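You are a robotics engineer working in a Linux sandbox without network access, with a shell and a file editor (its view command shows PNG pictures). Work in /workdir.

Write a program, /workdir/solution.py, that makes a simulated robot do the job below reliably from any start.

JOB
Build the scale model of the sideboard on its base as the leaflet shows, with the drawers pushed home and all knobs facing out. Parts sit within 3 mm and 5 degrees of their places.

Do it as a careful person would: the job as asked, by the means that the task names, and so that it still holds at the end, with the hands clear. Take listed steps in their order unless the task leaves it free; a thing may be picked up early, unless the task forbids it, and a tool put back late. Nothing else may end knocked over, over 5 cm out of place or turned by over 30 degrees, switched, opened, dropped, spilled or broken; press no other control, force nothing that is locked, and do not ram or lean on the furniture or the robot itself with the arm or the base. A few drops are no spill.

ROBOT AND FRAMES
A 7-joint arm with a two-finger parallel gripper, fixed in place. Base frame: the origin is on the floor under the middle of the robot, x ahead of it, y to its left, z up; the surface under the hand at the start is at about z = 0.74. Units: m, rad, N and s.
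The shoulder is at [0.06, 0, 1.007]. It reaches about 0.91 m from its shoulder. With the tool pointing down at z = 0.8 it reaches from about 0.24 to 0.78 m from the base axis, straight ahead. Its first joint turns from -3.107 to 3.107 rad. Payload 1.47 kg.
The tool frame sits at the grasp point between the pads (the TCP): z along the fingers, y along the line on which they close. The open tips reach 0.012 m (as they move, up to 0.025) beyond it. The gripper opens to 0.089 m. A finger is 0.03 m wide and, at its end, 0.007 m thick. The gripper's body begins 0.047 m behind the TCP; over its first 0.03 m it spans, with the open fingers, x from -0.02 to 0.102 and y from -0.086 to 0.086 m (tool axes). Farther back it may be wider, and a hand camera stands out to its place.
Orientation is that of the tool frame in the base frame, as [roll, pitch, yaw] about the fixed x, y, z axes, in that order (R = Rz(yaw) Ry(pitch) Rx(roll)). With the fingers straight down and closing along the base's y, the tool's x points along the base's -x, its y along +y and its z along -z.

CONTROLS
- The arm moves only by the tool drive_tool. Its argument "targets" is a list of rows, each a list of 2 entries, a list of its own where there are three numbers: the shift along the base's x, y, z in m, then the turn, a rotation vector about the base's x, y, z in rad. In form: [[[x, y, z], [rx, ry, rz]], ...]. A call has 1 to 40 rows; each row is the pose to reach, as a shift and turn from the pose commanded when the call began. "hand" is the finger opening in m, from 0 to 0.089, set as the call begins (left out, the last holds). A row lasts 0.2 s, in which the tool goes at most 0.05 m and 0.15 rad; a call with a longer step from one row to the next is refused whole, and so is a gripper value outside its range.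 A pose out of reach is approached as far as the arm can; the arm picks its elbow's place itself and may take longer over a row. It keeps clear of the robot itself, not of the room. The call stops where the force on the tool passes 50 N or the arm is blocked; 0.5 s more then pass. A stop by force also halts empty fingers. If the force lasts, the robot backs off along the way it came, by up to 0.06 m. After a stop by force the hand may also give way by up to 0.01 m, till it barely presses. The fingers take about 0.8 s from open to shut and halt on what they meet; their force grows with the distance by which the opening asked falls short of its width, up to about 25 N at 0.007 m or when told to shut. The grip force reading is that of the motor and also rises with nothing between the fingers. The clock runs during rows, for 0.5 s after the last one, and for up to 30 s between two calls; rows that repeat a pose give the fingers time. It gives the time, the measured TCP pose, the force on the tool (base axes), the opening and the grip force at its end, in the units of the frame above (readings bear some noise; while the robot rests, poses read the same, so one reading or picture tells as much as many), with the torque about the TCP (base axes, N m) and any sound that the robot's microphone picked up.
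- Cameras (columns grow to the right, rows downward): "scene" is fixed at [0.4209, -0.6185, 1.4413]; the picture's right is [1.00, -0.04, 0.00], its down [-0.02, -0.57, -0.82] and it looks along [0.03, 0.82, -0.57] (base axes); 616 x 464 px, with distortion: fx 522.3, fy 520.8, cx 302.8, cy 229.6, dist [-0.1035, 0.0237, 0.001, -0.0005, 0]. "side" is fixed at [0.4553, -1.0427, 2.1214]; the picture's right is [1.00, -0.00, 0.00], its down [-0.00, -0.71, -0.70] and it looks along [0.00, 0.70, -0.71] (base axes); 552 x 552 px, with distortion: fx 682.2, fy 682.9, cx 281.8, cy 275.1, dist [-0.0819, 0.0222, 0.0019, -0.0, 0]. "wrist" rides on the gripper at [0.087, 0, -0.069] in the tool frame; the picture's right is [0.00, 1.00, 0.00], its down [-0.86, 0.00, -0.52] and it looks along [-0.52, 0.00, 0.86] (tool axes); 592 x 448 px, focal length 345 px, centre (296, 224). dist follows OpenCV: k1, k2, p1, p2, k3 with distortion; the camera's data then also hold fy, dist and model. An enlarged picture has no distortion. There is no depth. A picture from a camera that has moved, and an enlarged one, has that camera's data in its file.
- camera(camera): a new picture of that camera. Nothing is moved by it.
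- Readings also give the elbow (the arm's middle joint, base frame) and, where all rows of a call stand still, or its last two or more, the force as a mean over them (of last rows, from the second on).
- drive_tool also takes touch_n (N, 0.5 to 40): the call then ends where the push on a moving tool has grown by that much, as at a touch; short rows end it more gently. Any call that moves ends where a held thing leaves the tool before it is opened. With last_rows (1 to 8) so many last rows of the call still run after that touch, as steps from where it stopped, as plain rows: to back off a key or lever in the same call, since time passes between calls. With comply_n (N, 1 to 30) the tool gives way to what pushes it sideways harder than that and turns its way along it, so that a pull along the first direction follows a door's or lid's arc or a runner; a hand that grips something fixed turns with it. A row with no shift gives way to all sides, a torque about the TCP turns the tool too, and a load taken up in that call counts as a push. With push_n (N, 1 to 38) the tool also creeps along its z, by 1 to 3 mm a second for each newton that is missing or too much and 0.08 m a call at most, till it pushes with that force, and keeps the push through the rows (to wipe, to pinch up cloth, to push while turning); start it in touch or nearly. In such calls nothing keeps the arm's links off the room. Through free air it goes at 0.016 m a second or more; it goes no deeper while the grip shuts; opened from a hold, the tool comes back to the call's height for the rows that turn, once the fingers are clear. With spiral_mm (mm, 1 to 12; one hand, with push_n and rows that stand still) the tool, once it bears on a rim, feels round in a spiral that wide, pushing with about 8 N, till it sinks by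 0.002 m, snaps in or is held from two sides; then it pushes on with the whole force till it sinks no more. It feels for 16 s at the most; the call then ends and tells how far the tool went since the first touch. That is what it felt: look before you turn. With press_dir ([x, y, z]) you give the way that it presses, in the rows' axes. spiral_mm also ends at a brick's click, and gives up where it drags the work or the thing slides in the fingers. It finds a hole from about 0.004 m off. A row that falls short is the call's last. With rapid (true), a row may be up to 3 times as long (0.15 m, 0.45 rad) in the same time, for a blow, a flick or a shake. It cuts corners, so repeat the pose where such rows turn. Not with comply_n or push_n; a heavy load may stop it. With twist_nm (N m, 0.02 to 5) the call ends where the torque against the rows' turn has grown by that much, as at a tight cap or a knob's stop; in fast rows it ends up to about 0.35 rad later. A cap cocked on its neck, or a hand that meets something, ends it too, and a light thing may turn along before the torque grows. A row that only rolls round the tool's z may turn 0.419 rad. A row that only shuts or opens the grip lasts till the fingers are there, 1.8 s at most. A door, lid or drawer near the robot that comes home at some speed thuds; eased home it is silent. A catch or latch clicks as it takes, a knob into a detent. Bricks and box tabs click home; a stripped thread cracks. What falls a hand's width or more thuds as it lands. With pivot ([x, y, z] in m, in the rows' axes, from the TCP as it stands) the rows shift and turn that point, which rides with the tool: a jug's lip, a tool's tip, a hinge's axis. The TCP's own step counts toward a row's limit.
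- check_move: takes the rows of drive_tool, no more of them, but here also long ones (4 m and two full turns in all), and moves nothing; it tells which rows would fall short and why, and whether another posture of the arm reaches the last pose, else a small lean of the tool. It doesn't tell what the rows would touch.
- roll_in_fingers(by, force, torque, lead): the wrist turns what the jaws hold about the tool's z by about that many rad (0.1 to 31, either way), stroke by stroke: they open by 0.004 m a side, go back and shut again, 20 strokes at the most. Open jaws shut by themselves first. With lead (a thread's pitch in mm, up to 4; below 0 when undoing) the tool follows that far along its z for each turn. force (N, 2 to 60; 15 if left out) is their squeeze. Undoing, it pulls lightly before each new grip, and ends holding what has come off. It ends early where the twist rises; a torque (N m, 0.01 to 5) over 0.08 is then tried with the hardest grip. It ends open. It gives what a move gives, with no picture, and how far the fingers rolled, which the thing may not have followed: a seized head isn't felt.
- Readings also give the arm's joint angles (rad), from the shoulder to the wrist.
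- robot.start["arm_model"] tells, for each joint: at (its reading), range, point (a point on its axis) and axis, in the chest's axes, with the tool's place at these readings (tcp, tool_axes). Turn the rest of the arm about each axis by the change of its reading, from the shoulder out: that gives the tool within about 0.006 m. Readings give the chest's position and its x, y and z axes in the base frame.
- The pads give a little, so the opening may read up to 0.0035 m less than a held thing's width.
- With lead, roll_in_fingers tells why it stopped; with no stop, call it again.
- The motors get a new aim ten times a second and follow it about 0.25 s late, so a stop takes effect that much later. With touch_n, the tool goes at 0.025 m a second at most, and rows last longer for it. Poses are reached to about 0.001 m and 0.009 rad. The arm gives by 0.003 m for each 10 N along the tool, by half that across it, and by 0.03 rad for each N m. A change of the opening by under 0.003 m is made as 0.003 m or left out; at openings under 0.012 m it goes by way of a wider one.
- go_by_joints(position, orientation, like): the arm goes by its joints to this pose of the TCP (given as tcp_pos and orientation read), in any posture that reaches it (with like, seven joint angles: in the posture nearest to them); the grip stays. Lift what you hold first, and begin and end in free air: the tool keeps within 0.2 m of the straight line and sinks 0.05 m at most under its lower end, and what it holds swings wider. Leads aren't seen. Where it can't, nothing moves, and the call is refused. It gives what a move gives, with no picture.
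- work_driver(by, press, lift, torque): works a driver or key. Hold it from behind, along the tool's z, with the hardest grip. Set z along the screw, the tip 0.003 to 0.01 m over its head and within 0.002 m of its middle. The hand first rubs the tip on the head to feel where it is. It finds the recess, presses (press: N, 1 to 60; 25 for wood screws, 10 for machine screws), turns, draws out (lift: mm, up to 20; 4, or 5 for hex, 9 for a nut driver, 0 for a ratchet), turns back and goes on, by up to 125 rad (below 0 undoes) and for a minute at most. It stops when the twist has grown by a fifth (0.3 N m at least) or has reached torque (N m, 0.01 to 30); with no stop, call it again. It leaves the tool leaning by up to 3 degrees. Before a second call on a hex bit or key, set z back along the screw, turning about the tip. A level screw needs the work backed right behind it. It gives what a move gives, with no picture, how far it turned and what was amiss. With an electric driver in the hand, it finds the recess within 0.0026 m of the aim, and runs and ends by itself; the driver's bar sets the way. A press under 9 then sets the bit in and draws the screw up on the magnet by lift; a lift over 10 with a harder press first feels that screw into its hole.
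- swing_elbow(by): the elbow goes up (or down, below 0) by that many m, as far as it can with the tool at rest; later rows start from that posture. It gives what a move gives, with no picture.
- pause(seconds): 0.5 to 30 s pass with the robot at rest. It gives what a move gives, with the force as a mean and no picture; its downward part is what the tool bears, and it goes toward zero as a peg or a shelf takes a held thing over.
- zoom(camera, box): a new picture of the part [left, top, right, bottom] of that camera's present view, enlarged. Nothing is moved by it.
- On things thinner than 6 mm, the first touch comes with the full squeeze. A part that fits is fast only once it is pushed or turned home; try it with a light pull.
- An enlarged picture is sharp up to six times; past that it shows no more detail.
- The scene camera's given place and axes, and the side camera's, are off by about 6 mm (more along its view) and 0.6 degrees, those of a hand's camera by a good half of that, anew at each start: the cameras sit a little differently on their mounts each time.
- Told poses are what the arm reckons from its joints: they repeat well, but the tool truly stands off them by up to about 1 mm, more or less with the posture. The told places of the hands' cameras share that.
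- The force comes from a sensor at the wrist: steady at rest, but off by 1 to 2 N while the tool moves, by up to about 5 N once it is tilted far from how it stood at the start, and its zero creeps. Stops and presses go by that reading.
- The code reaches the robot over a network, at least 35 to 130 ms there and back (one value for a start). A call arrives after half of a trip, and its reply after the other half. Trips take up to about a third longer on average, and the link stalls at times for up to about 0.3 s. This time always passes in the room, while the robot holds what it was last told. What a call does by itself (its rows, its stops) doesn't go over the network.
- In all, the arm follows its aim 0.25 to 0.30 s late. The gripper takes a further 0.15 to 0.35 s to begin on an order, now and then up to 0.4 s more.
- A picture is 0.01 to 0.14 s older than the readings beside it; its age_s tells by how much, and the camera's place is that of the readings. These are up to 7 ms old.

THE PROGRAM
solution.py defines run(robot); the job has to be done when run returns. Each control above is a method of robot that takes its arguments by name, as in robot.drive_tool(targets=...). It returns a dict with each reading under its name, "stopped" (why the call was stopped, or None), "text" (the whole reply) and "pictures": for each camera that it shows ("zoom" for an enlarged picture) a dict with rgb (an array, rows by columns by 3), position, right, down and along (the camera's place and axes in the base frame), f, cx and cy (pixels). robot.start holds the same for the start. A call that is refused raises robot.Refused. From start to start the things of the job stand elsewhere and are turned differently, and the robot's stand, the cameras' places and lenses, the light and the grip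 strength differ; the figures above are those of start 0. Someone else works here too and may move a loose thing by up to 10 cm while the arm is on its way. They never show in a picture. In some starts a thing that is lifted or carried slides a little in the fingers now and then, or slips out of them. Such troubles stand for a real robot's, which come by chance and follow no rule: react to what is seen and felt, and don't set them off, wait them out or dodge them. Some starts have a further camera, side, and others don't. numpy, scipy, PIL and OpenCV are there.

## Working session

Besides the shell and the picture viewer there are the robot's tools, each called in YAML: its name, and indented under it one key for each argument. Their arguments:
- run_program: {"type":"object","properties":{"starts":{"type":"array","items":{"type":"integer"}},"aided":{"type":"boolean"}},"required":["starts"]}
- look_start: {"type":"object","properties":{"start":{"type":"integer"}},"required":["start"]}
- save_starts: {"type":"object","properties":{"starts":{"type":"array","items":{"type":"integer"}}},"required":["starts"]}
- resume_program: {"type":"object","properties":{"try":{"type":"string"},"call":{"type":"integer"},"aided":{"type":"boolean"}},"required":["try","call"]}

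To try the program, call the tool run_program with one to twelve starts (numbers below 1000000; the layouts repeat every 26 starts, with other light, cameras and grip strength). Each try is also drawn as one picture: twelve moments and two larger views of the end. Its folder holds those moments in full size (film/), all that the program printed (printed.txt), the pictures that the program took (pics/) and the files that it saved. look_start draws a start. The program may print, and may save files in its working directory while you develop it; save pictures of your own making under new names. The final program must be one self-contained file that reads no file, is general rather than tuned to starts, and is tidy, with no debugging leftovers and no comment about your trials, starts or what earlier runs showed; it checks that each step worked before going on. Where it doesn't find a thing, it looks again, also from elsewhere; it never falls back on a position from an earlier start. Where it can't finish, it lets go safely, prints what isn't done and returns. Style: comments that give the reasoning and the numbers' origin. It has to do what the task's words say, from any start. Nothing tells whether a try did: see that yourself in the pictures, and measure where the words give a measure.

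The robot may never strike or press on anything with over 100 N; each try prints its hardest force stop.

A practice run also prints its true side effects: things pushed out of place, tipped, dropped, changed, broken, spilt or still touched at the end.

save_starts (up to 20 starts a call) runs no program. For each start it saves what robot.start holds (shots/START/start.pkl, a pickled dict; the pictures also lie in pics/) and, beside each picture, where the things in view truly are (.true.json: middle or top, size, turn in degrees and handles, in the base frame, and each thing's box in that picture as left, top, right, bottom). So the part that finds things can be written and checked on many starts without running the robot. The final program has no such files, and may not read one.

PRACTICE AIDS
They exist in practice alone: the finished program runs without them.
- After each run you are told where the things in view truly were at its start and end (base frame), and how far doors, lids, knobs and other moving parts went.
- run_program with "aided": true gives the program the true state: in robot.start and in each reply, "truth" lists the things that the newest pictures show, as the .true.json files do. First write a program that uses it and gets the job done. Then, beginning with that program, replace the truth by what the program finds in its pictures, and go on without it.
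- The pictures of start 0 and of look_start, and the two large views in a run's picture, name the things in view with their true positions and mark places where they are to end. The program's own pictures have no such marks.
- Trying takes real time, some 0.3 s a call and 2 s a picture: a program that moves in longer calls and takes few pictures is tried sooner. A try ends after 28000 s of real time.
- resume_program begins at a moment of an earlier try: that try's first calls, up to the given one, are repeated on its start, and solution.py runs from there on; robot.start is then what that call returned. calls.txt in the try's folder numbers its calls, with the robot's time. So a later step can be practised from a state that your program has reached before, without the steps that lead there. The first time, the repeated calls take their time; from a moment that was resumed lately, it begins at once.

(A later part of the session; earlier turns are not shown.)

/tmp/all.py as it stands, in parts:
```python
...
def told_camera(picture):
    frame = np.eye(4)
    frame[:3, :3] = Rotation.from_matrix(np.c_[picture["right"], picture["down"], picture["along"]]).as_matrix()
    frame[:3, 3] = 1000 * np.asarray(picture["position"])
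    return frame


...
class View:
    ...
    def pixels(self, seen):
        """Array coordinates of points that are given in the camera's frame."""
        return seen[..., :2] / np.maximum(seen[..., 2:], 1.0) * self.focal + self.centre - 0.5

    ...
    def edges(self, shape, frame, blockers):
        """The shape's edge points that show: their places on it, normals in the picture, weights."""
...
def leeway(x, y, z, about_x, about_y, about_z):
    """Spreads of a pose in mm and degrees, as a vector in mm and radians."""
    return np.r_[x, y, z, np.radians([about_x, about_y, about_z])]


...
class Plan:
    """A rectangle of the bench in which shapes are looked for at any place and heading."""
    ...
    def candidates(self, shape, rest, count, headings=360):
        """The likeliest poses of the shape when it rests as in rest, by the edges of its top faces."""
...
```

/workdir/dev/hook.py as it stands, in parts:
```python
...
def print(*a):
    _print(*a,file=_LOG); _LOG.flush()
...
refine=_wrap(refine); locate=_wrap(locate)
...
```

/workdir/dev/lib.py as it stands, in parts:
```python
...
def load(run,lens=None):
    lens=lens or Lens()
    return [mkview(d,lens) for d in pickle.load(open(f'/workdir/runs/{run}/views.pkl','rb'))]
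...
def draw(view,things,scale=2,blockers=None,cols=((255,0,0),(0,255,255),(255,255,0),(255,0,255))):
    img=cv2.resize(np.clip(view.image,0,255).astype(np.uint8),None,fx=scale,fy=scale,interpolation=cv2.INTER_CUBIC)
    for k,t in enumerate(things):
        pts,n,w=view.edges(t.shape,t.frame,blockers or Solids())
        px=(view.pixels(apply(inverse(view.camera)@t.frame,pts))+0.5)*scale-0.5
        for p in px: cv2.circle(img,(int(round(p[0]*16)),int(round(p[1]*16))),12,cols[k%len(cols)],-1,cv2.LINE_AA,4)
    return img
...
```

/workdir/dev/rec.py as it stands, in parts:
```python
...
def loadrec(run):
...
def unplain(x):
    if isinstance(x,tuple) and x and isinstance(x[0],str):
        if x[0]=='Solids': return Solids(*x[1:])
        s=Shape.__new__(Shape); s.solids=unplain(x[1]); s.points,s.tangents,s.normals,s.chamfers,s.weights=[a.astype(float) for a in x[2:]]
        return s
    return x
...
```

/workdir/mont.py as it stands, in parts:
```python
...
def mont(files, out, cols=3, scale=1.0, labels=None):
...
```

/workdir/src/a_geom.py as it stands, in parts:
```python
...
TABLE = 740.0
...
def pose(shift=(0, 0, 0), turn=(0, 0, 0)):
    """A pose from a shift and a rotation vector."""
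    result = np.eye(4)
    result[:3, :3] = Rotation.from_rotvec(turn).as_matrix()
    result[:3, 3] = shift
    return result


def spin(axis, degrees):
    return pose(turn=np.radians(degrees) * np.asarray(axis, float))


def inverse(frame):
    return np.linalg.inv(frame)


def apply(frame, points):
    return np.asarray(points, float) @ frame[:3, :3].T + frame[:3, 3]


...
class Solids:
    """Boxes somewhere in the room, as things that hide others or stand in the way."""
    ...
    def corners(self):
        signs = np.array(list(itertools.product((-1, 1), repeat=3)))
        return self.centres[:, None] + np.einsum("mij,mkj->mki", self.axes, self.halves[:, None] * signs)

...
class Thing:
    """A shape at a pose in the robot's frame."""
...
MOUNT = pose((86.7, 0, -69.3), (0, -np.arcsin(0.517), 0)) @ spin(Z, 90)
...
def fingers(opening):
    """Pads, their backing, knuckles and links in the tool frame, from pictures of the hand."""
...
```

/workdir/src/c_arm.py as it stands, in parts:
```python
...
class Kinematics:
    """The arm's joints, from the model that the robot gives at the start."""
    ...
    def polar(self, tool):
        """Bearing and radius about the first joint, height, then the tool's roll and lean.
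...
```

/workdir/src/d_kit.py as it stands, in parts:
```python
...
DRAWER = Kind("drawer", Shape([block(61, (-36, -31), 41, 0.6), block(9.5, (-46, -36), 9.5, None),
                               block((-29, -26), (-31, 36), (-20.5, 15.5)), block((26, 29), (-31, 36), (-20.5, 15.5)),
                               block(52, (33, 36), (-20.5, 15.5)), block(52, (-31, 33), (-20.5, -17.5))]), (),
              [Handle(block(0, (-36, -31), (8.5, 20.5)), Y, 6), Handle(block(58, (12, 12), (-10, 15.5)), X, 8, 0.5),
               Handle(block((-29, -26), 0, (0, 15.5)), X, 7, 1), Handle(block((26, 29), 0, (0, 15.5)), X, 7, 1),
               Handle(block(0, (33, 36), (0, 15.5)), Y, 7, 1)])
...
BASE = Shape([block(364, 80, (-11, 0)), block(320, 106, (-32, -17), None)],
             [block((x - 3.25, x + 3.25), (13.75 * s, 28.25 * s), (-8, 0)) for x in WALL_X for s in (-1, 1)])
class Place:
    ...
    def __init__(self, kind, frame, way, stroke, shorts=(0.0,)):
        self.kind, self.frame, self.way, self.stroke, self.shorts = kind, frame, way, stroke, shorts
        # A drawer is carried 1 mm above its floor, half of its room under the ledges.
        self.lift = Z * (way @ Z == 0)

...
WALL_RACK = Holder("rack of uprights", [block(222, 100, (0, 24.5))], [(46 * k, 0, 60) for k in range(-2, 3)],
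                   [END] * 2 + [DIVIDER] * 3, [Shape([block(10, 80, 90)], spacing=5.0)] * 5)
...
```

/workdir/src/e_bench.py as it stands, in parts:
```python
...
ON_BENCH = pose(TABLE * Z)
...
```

View /workdir/runs/011_start0/film.png

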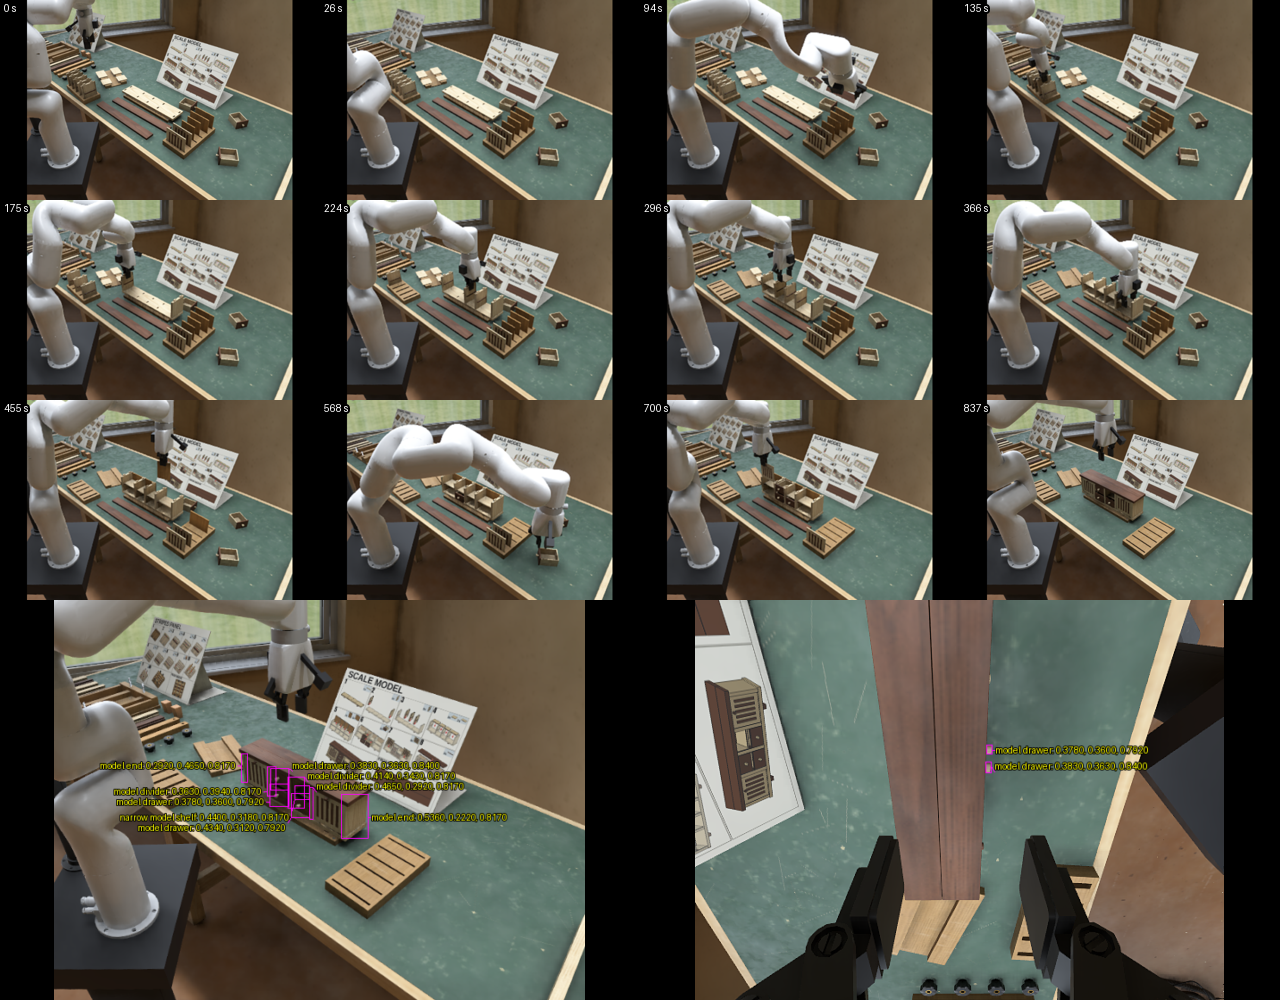

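```bash
cd /workdir && cat > dev/t11.py <<'EOF'
from dev.rec import *
V,rec,lens=loadrec('011_start0')
ims=[]
for k,r in enumerate(rec):
    if r['shape']=='DRAWER' and r['caller']=='look_in_hand' and r['fn']=='refine':
        v=V[r['views'][-1]]; a=[unplain(x) for x in r['args']]
        f=refine([v],DRAWER.shape,r['frame'],leeway(3,3,3,4,4,4),a[1],a[2])
        f=refine([v],DRAWER.shape,f.frame,leeway(3,3,3,4,4,4),a[1],a[2])
        print(k,v.number,'held',ps(inverse(v.tool)@r['frame']),'loose d',ps(inverse(r['frame'])@f.frame),round(f.score,2))
        if len(ims)<1: ims.append(draw(v,[Thing(DRAWER.shape,f.frame)],2.2,a[1]))
mont(ims,'v/a.png',1,1)
EOF
python3 -m dev.t11
```

```text
128 76 held (-0.1 -33.8 32.7 | -179.9 0.1 0.2) loose d (-0.0 0.0 -0.0 | 0.0 -0.0 -0.0) 0.98
131 77 held (-0.1 -33.8 32.7 | -179.9 0.1 0.1) loose d (0.0 -0.0 0.0 | -0.0 -0.0 0.0) 0.99
134 78 held (-0.2 -33.8 33.0 | 179.7 0.1 0.2) loose d (0.0 -0.0 0.0 | -0.1 0.0 0.0) 0.99
137 79 held (-0.2 -33.7 33.2 | 179.5 0.1 0.2) loose d (0.1 -0.0 0.1 | -0.1 0.0 0.0) 0.99
140 80 held (-0.1 -33.6 33.3 | 179.3 0.1 0.2) loose d (0.0 -0.0 0.0 | -0.1 -0.0 0.0) 0.99
146 83 held (-0.2 -33.8 33.3 | 180.0 0.0 0.2) loose d (-0.1 0.1 -0.2 | 0.1 0.0 -0.1) 0.99
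149 84 held (-0.2 -33.8 33.2 | 179.9 -0.0 0.2) loose d (-0.0 0.0 -0.0 | -0.0 0.0 -0.0) 0.99
152 85 held (-0.3 -33.7 33.7 | 179.5 0.0 0.2) loose d (0.0 -0.0 0.0 | -0.1 -0.0 0.0) 1.0
155 86 held (-0.3 -33.6 33.9 | 179.2 -0.0 0.2) loose d (0.0 -0.0 0.1 | -0.1 0.0 0.0) 0.99
161 89 held (-9.1 -33.7 35.7 | 179.8 -18.3 0.1) loose d (-0.0 0.0 -0.1 | -0.0 0.0 -0.0) 0.99
164 90 held (-9.2 -33.7 35.9 | 179.7 -18.3 0.1) loose d (-0.0 0.0 -0.0 | -0.0 -0.0 -0.0) 1.0
167 91 held (-9.2 -33.6 36.1 | 179.4 -18.3 0.3) loose d (0.0 -0.0 0.0 | -0.1 -0.0 -0.0) 1.0
```

View /workdir/v/a.png

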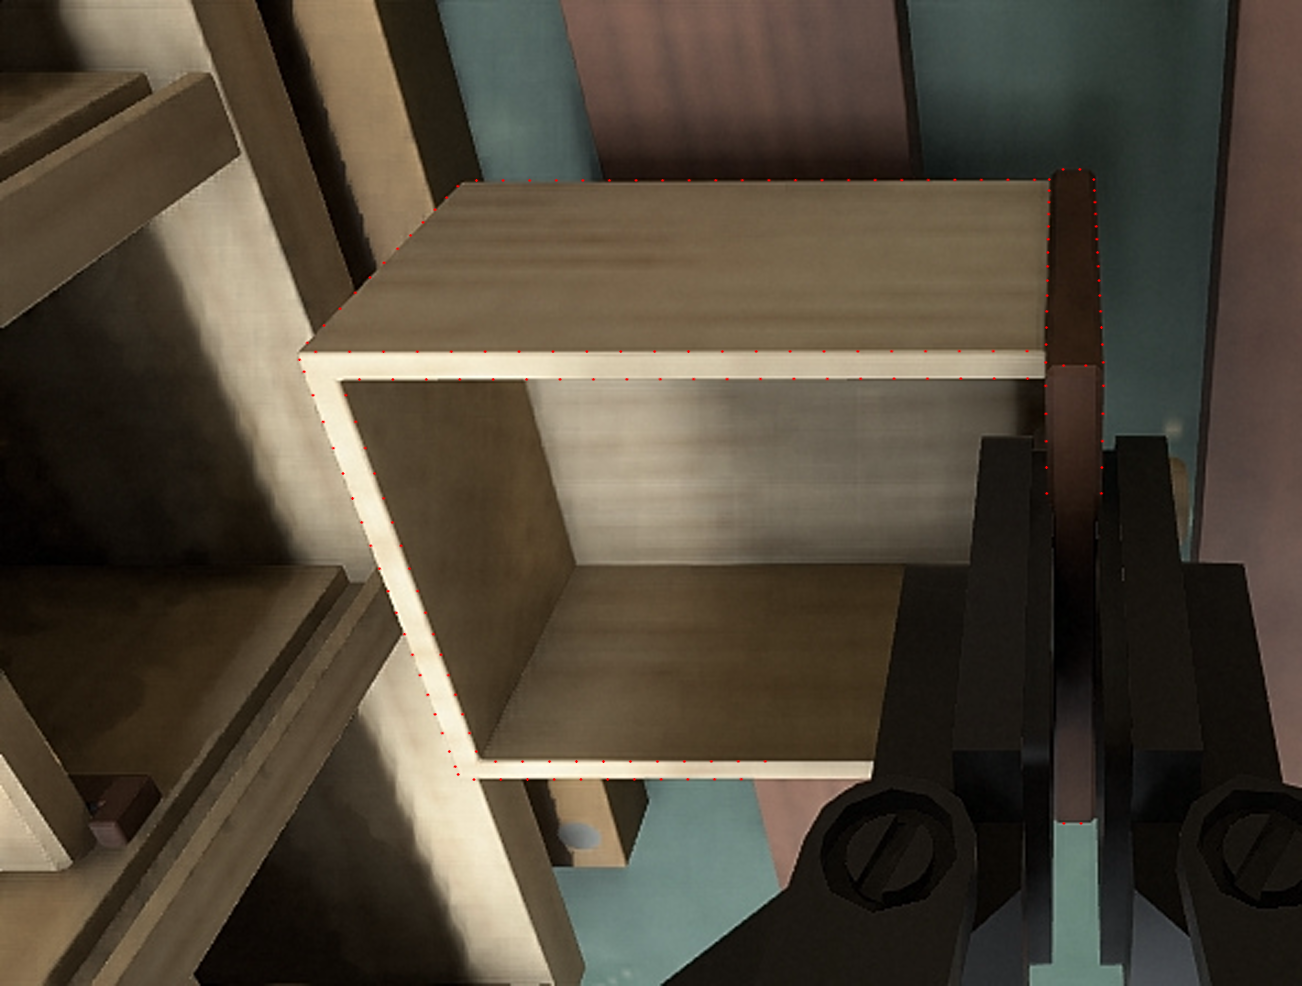

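```bash
cd /workdir && sed -i 's/self.lift = Z \* (way @ Z == 0)/self.lift = 1.2 * Z * (abs(way @ Z) < 0.5)/; s/A drawer is carried 1 mm above its floor, half of its room under the ledges./A drawer is carried above its floor, by about half of its 2 mm of room under the ledges./' src/d_kit.py && cat > dev/t12.py <<'EOF'
from dev.rec import *
V,rec,lens=loadrec('011_start3')
print(len(V),[ (r['caller'],r['views']) for r in rec], ps(lens.offset))
B=rec[-1]['frame']
views=[V[i] for i in range(1,8)]
plan=Plan(views,B,(-750,800),(-350,480))
c=plan.candidates(WALL_RACK.full,ON_BENCH,5,180)
T=pose((367,222,TABLE))@spin(Z,-88)
ims=[]
for f in c+[T]:
    fit=refine(views,WALL_RACK.full,f,leeway(6,6,.7,.3,.3,4),Solids(),reaches=(6,3,2)); print(ps(f),ps(fit.frame),round(fit.score,2),round(fit.shown))
for v in views:
    if len(v.edges(WALL_RACK.full,T,Solids())[0])>50: ims.append(draw(v,[Thing(WALL_RACK.full,fit.frame)],1))
mont(ims[:4],'v/a.png',2,1.3)
EOF
python3 -m dev.t12
```

```text
29 [('calibrate', [1, 2, 3, 4, 5, 6, 7, 8, 9, 10, 11])] (-1.5 0.6 5.8 | 0.3 -0.1 -0.2)
(361.4 221.4 740.0 | 0.0 0.0 -87.6) (360.4 221.5 740.5 | -0.1 0.0 -88.1) 0.55 432
(361.3 233.4 740.0 | 0.0 0.0 -89.5) (359.3 233.0 739.8 | -0.0 0.1 -89.3) 0.46 436
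(388.7 -392.4 740.0 | 0.0 0.0 -0.5) (389.3 -389.7 740.0 | 0.1 -0.1 0.2) 0.46 413
(361.0 267.4 740.0 | 0.0 0.0 -89.5) (359.9 266.3 740.4 | -0.0 0.0 -88.9) 0.41 421
(386.5 -374.4 740.0 | 0.0 0.0 -0.5) (384.2 -375.1 740.0 | 0.1 0.1 -0.2) 0.44 441
(367.0 222.0 740.0 | 0.0 0.0 -88.0) (364.9 221.9 740.1 | -0.0 0.0 -88.6) 0.5 434
```

View /workdir/v/a.png

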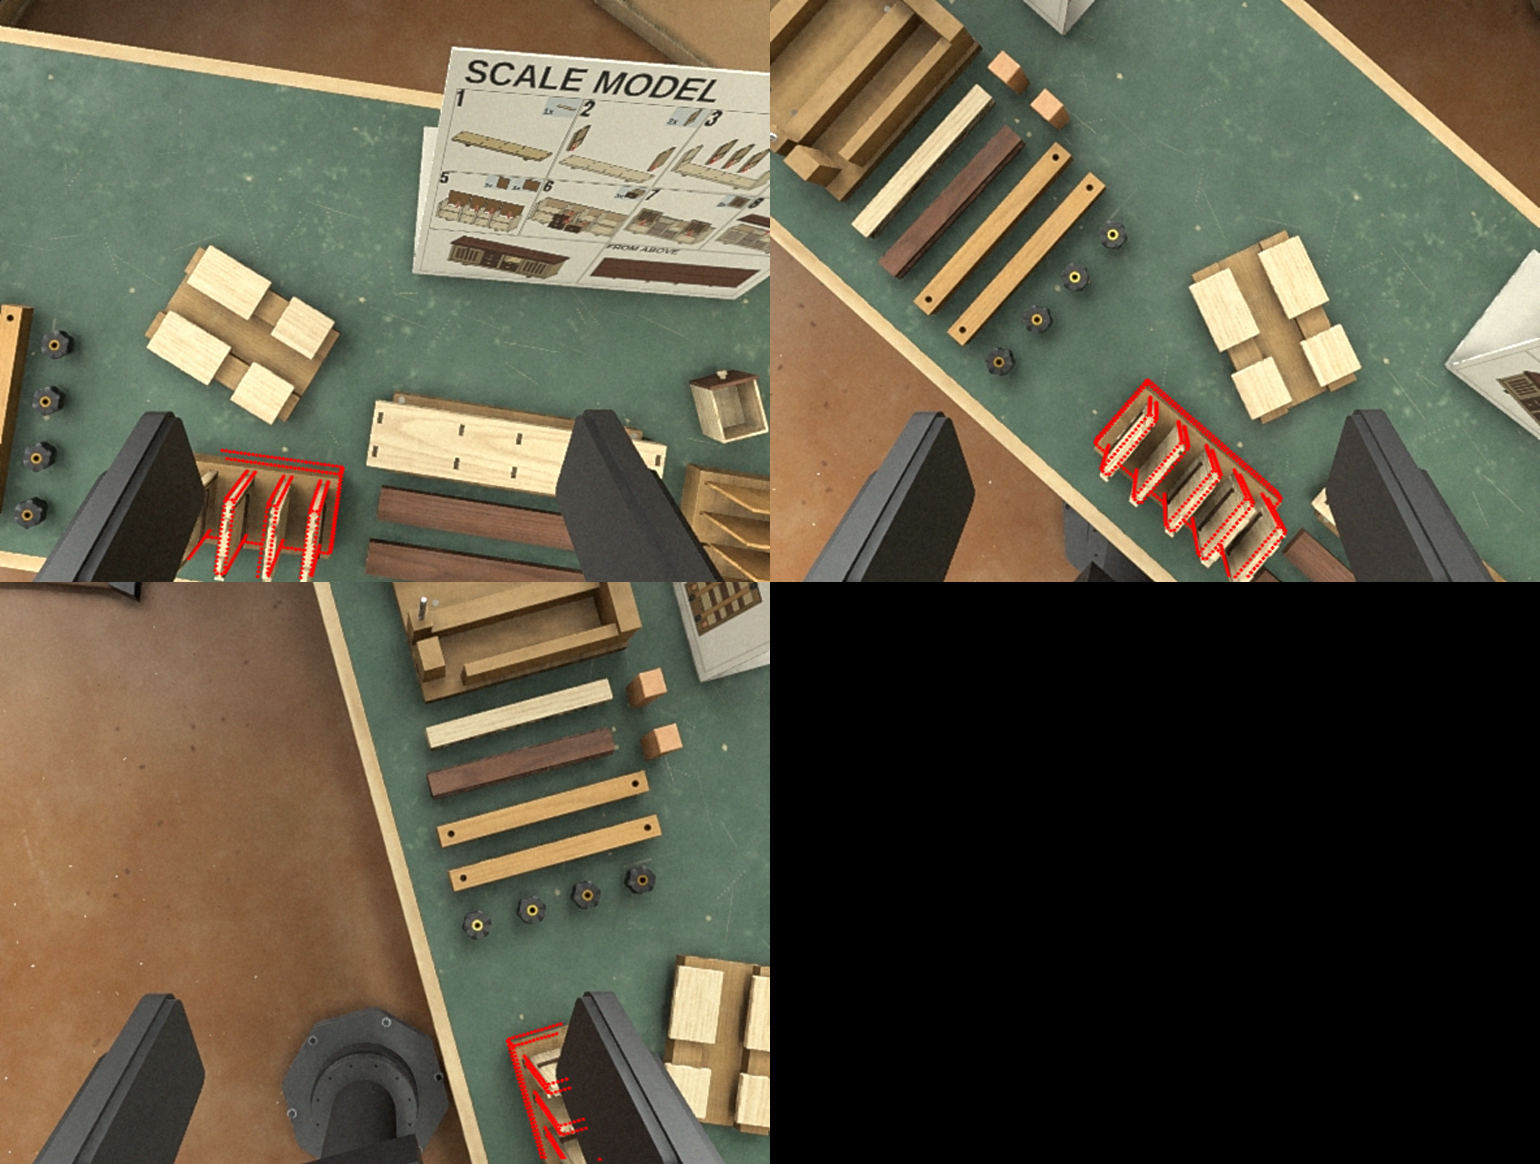

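```bash
cd /workdir && cat > dev/t12.py <<'EOF'
from dev.rec import *
V,rec,lens=loadrec('011_start3')
def fing(v,s=1.5):
    img=cv2.resize(v.image.astype(np.uint8),None,fx=s,fy=s)
    for c in v.fingers.corners()[[0,1,5,6]]:
        p=apply(inverse(v.camera),c); u=(v.pixels(p)+.5)*s
        cv2.polylines(img,[cv2.convexHull(u.astype(np.int32))],True,(255,255,0),1)
    return img
T=pose((360.4,221.5,TABLE))@spin(Z,-88)
c=sorted(range(len(V)),key=lambda i:-len(V[i].edges(WALL_RACK.full,T,Solids())[0]))[:6]; print(c)
pl=[]
for i in c[:2]:
    g=np.c_[0.4*T[:2,:2],apply(T,(-170,-100,0))[:2]]
    pl.append(V[i].plan(g,(850,500),TABLE+24.5)[0].astype(np.uint8)[::-1])
mont([fing(V[7]),fing(V[9])]+pl,'v/a.png',2,1)
EOF
python3 -m dev.t12
```

```text
[5, 15, 22, 16, 4, 23]
```

View /workdir/v/a.png

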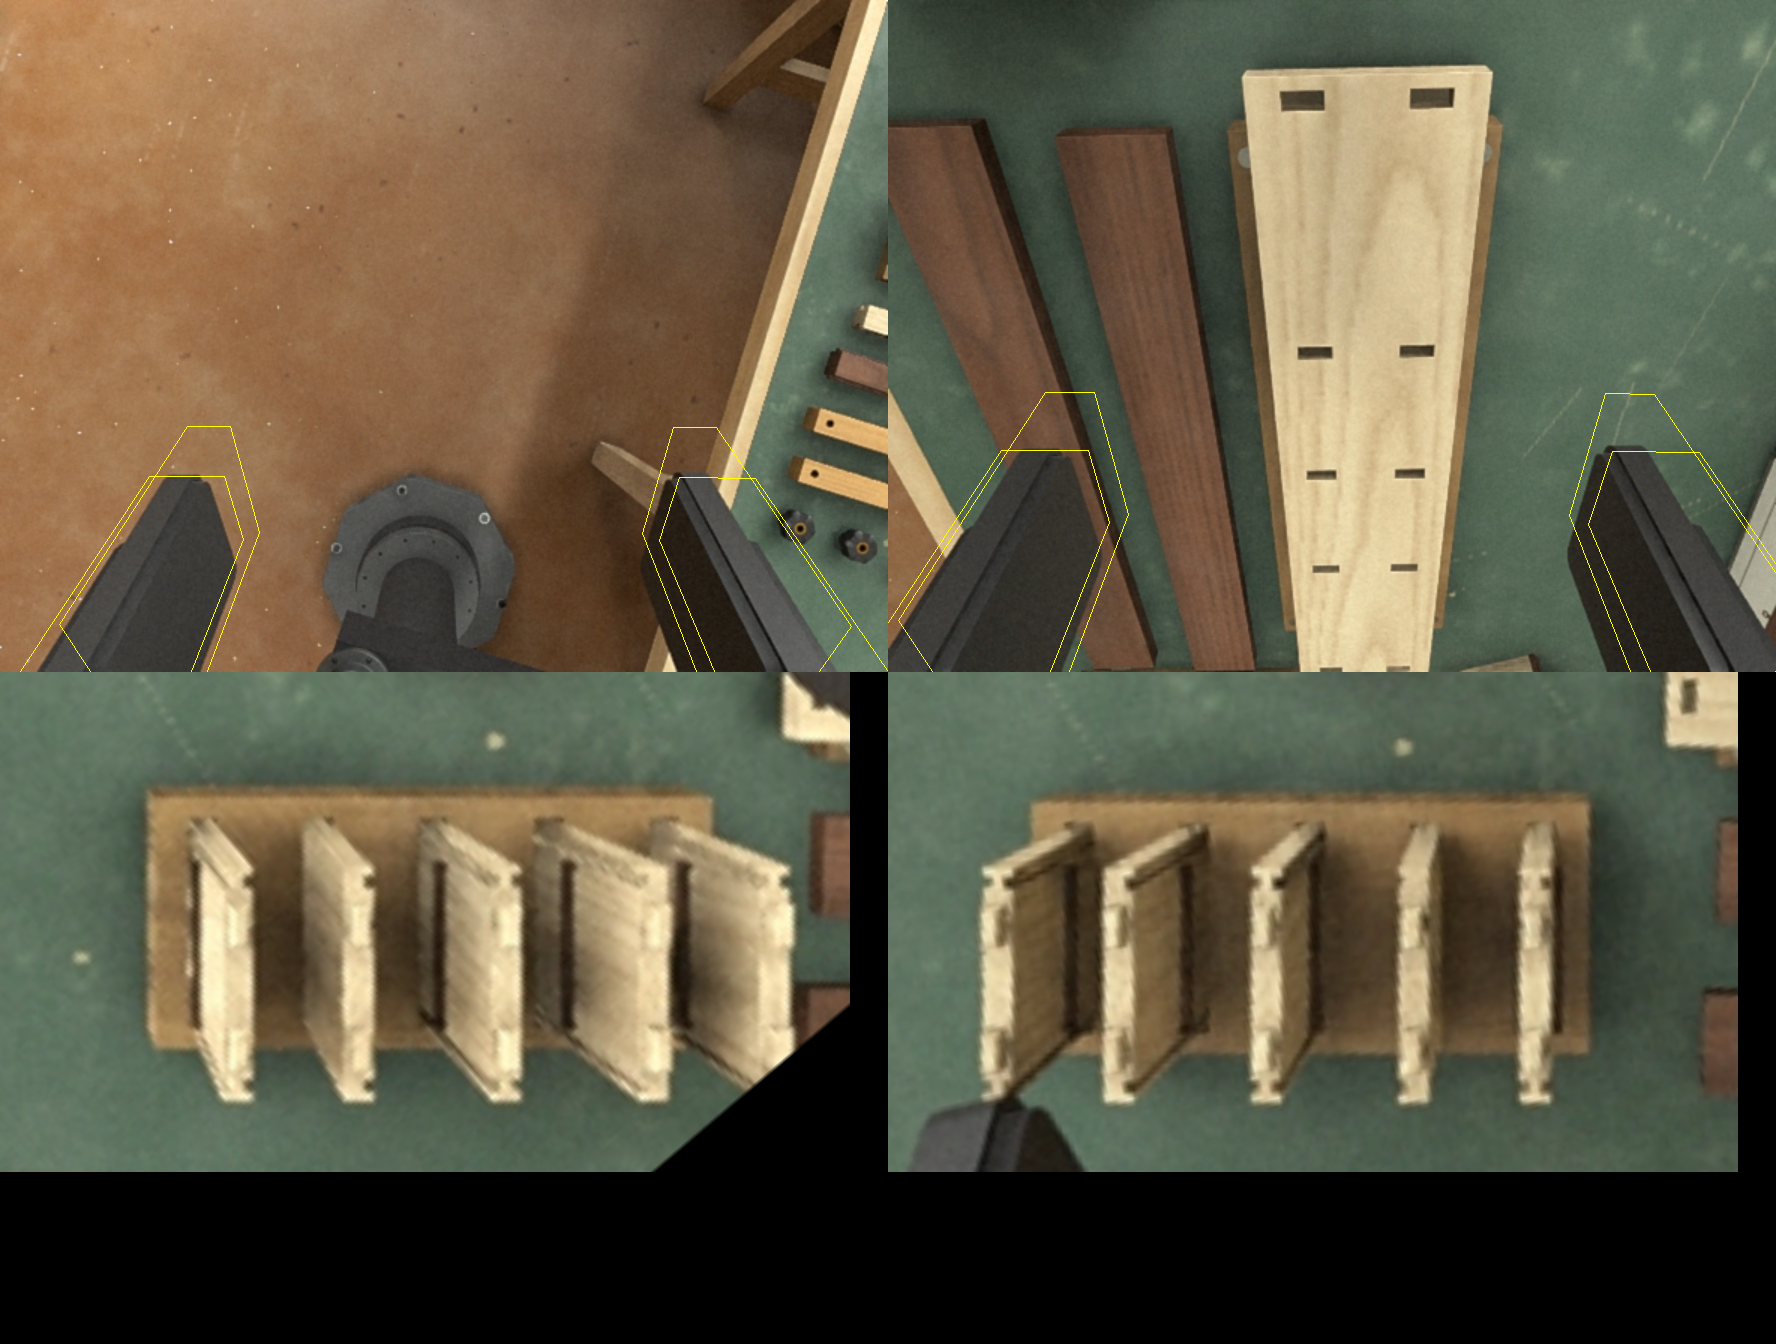

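```bash
cd /workdir && cat > dev/t13.py <<'EOF'
from dev.lib import *
for s in range(13):
    st=pickle.load(open(f'shots/{s}/start.pkl','rb'))
    p=st['pictures']['wrist']
    T=pose(1000*np.array(st['tcp_pos']),Rotation.from_euler('xyz',st['orientation']).as_rotvec())
    print(s,ps(inverse(MOUNT)@inverse(T)@told_camera(p)),p['f'],p['cx'],p['cy'],p['rgb'].shape,[k for k in p if k not in('rgb','f','cx','cy','position','right','down','along')],p.get('dist'))
ims=[pickle.load(open(f'shots/{s}/start.pkl','rb'))['pictures']['wrist']['rgb'][260:] for s in range(12)]
mont(ims,'v/a.png',3,0.9,list(range(12)))
EOF
python3 -m dev.t13
```

```text
0 (-1.1 0.4 0.1 | -0.1 0.1 -0.1) 344.8 296.0 224.0 (448, 592, 3) ['age_s'] None
1 (-0.3 1.0 0.3 | 0.0 0.0 -0.0) 344.8 296.0 224.0 (448, 592, 3) ['age_s'] None
2 (0.6 0.5 -0.1 | 0.0 0.0 -0.0) 344.8 296.0 224.0 (448, 592, 3) ['age_s'] None
3 (-0.1 -0.7 -0.6 | 0.1 -0.0 -0.0) 344.8 296.0 224.0 (448, 592, 3) ['age_s'] None
4 (0.3 0.8 0.6 | 0.1 -0.1 -0.0) 344.8 296.0 224.0 (448, 592, 3) ['age_s'] None
5 (-0.4 0.7 0.3 | -0.0 -0.0 0.1) 344.8 296.0 224.0 (448, 592, 3) ['age_s'] None
6 (-0.6 -0.4 -0.7 | 0.0 0.0 0.1) 344.8 296.0 224.0 (448, 592, 3) ['age_s'] None
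7 (0.7 -0.5 -0.7 | 0.0 0.0 -0.0) 344.8 296.0 224.0 (448, 592, 3) ['age_s'] None
8 (0.4 1.0 0.0 | -0.0 0.0 -0.0) 344.8 296.0 224.0 (448, 592, 3) ['age_s'] None
9 (0.1 1.1 0.5 | -0.0 0.0 -0.0) 344.8 296.0 224.0 (448, 592, 3) ['age_s'] None
10 (-0.9 0.0 -0.2 | -0.1 0.1 -0.1) 344.8 296.0 224.0 (448, 592, 3) ['age_s'] None
11 (1.3 0.6 0.1 | -0.0 0.0 0.0) 344.8 296.0 224.0 (448, 592, 3) ['age_s'] None
12 (-0.0 -0.4 -0.2 | 0.0 0.1 -0.1) 344.8 296.0 224.0 (448, 592, 3) ['age_s'] None
```

View /workdir/v/a.png

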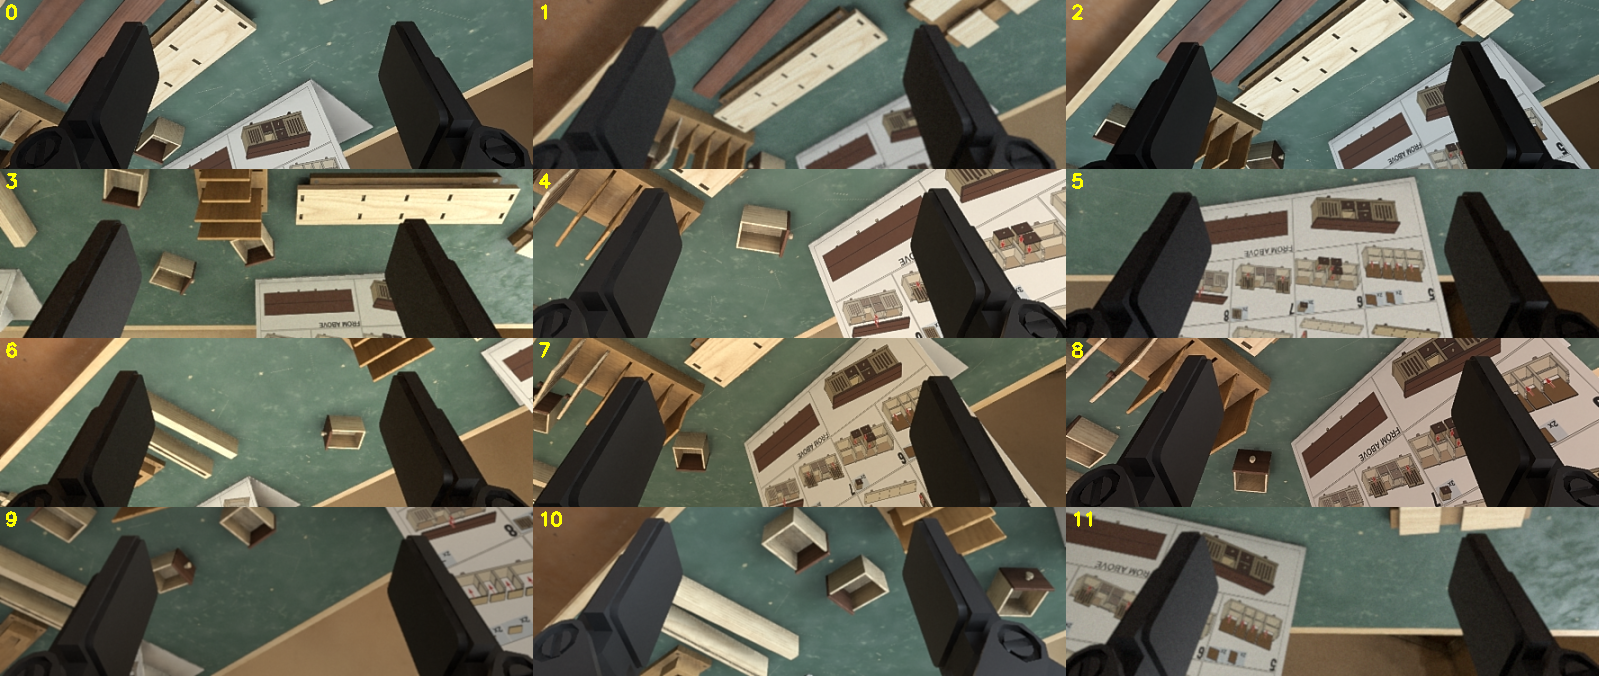

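```bash
cd /workdir && head -3 runs/011_start3/log.txt | cut -c1-200; cat > dev/t12.py <<'EOF'
from dev.rec import *
V,rec,lens=loadrec('011_start3')
r=rec[0]; views=[V[i] for i in r['views']]
J=Kinematics(pickle.load(open('shots/3/start.pkl','rb')))
for v in views[-4:]: print(J.polar(v.tool).round())
B=r['frame']; print(ps(r['start']),ps(B))
mont([draw(v,[Thing(BASE,B)],1.3) for v in views[-4:]],'v/a.png',2,1)
for k in range(3):
    fit=refine(views,BASE,B,leeway(8,8,0.3,0.05,0.05,2),Solids(),reaches=(14,10,8,5,3,2,1,0.6),calibrate=True); B=fit.frame
    print(ps(B),ps(lens.offset),fit.score,[round(refine([v],BASE,B,leeway(*[.001]*6),Solids(),reaches=(1,)).score,2) for v in views])
EOF
python3 -m dev.t12
```

```text
    #0 calibrate refine BASE pics [9, 10, 11] score 0.54 shown 1241 d=(0.2 5.0 0.3 | 0.0 -0.0 0.0)
Traceback (most recent call last):
  File "solution.py", line 1558, in run
[-13. 386. 997.   0.   0. -31.]
[  4. 414. 909.  85.   0.  -0.]
[-13. 462. 909.  -0.   0.  -0.]
[-29. 455. 908. -85.  -1.   0.]
(473.2 -95.4 772.0 | 0.0 0.0 -89.5) (478.1 -95.6 772.3 | 0.0 -0.0 -89.5)
(481.2 -97.3 772.3 | -0.0 -0.0 -89.9) (-0.3 -3.4 7.9 | 0.2 -0.1 0.2) 0.688763719785916 [np.float64(0.76), np.float64(0.78), np.float64(0.99), np.float64(0.78), np.float64(0.43), 0.0, 0.0, np.float64(0.67), np.float64(0.3), np.float64(1.0), np.float64(0.44)]
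(484.1 -99.9 772.1 | -0.0 -0.0 -89.9) (1.8 -6.1 6.0 | 0.3 -0.1 0.2) 0.9486180788323957 [np.float64(0.9), np.float64(0.88), np.float64(0.99), np.float64(0.92), np.float64(1.0), 0.0, 0.0, np.float64(1.0), np.float64(0.99), np.float64(0.96), np.float64(0.88)]
(484.1 -99.9 772.1 | -0.0 -0.0 -89.9) (1.8 -6.2 6.0 | 0.3 -0.1 0.2) 0.9499384621162777 [np.float64(0.93), np.float64(0.89), np.float64(0.99), np.float64(0.92), np.float64(1.0), 0.0, 0.0, np.float64(1.0), np.float64(0.99), np.float64(0.96), np.float64(0.88)]
```

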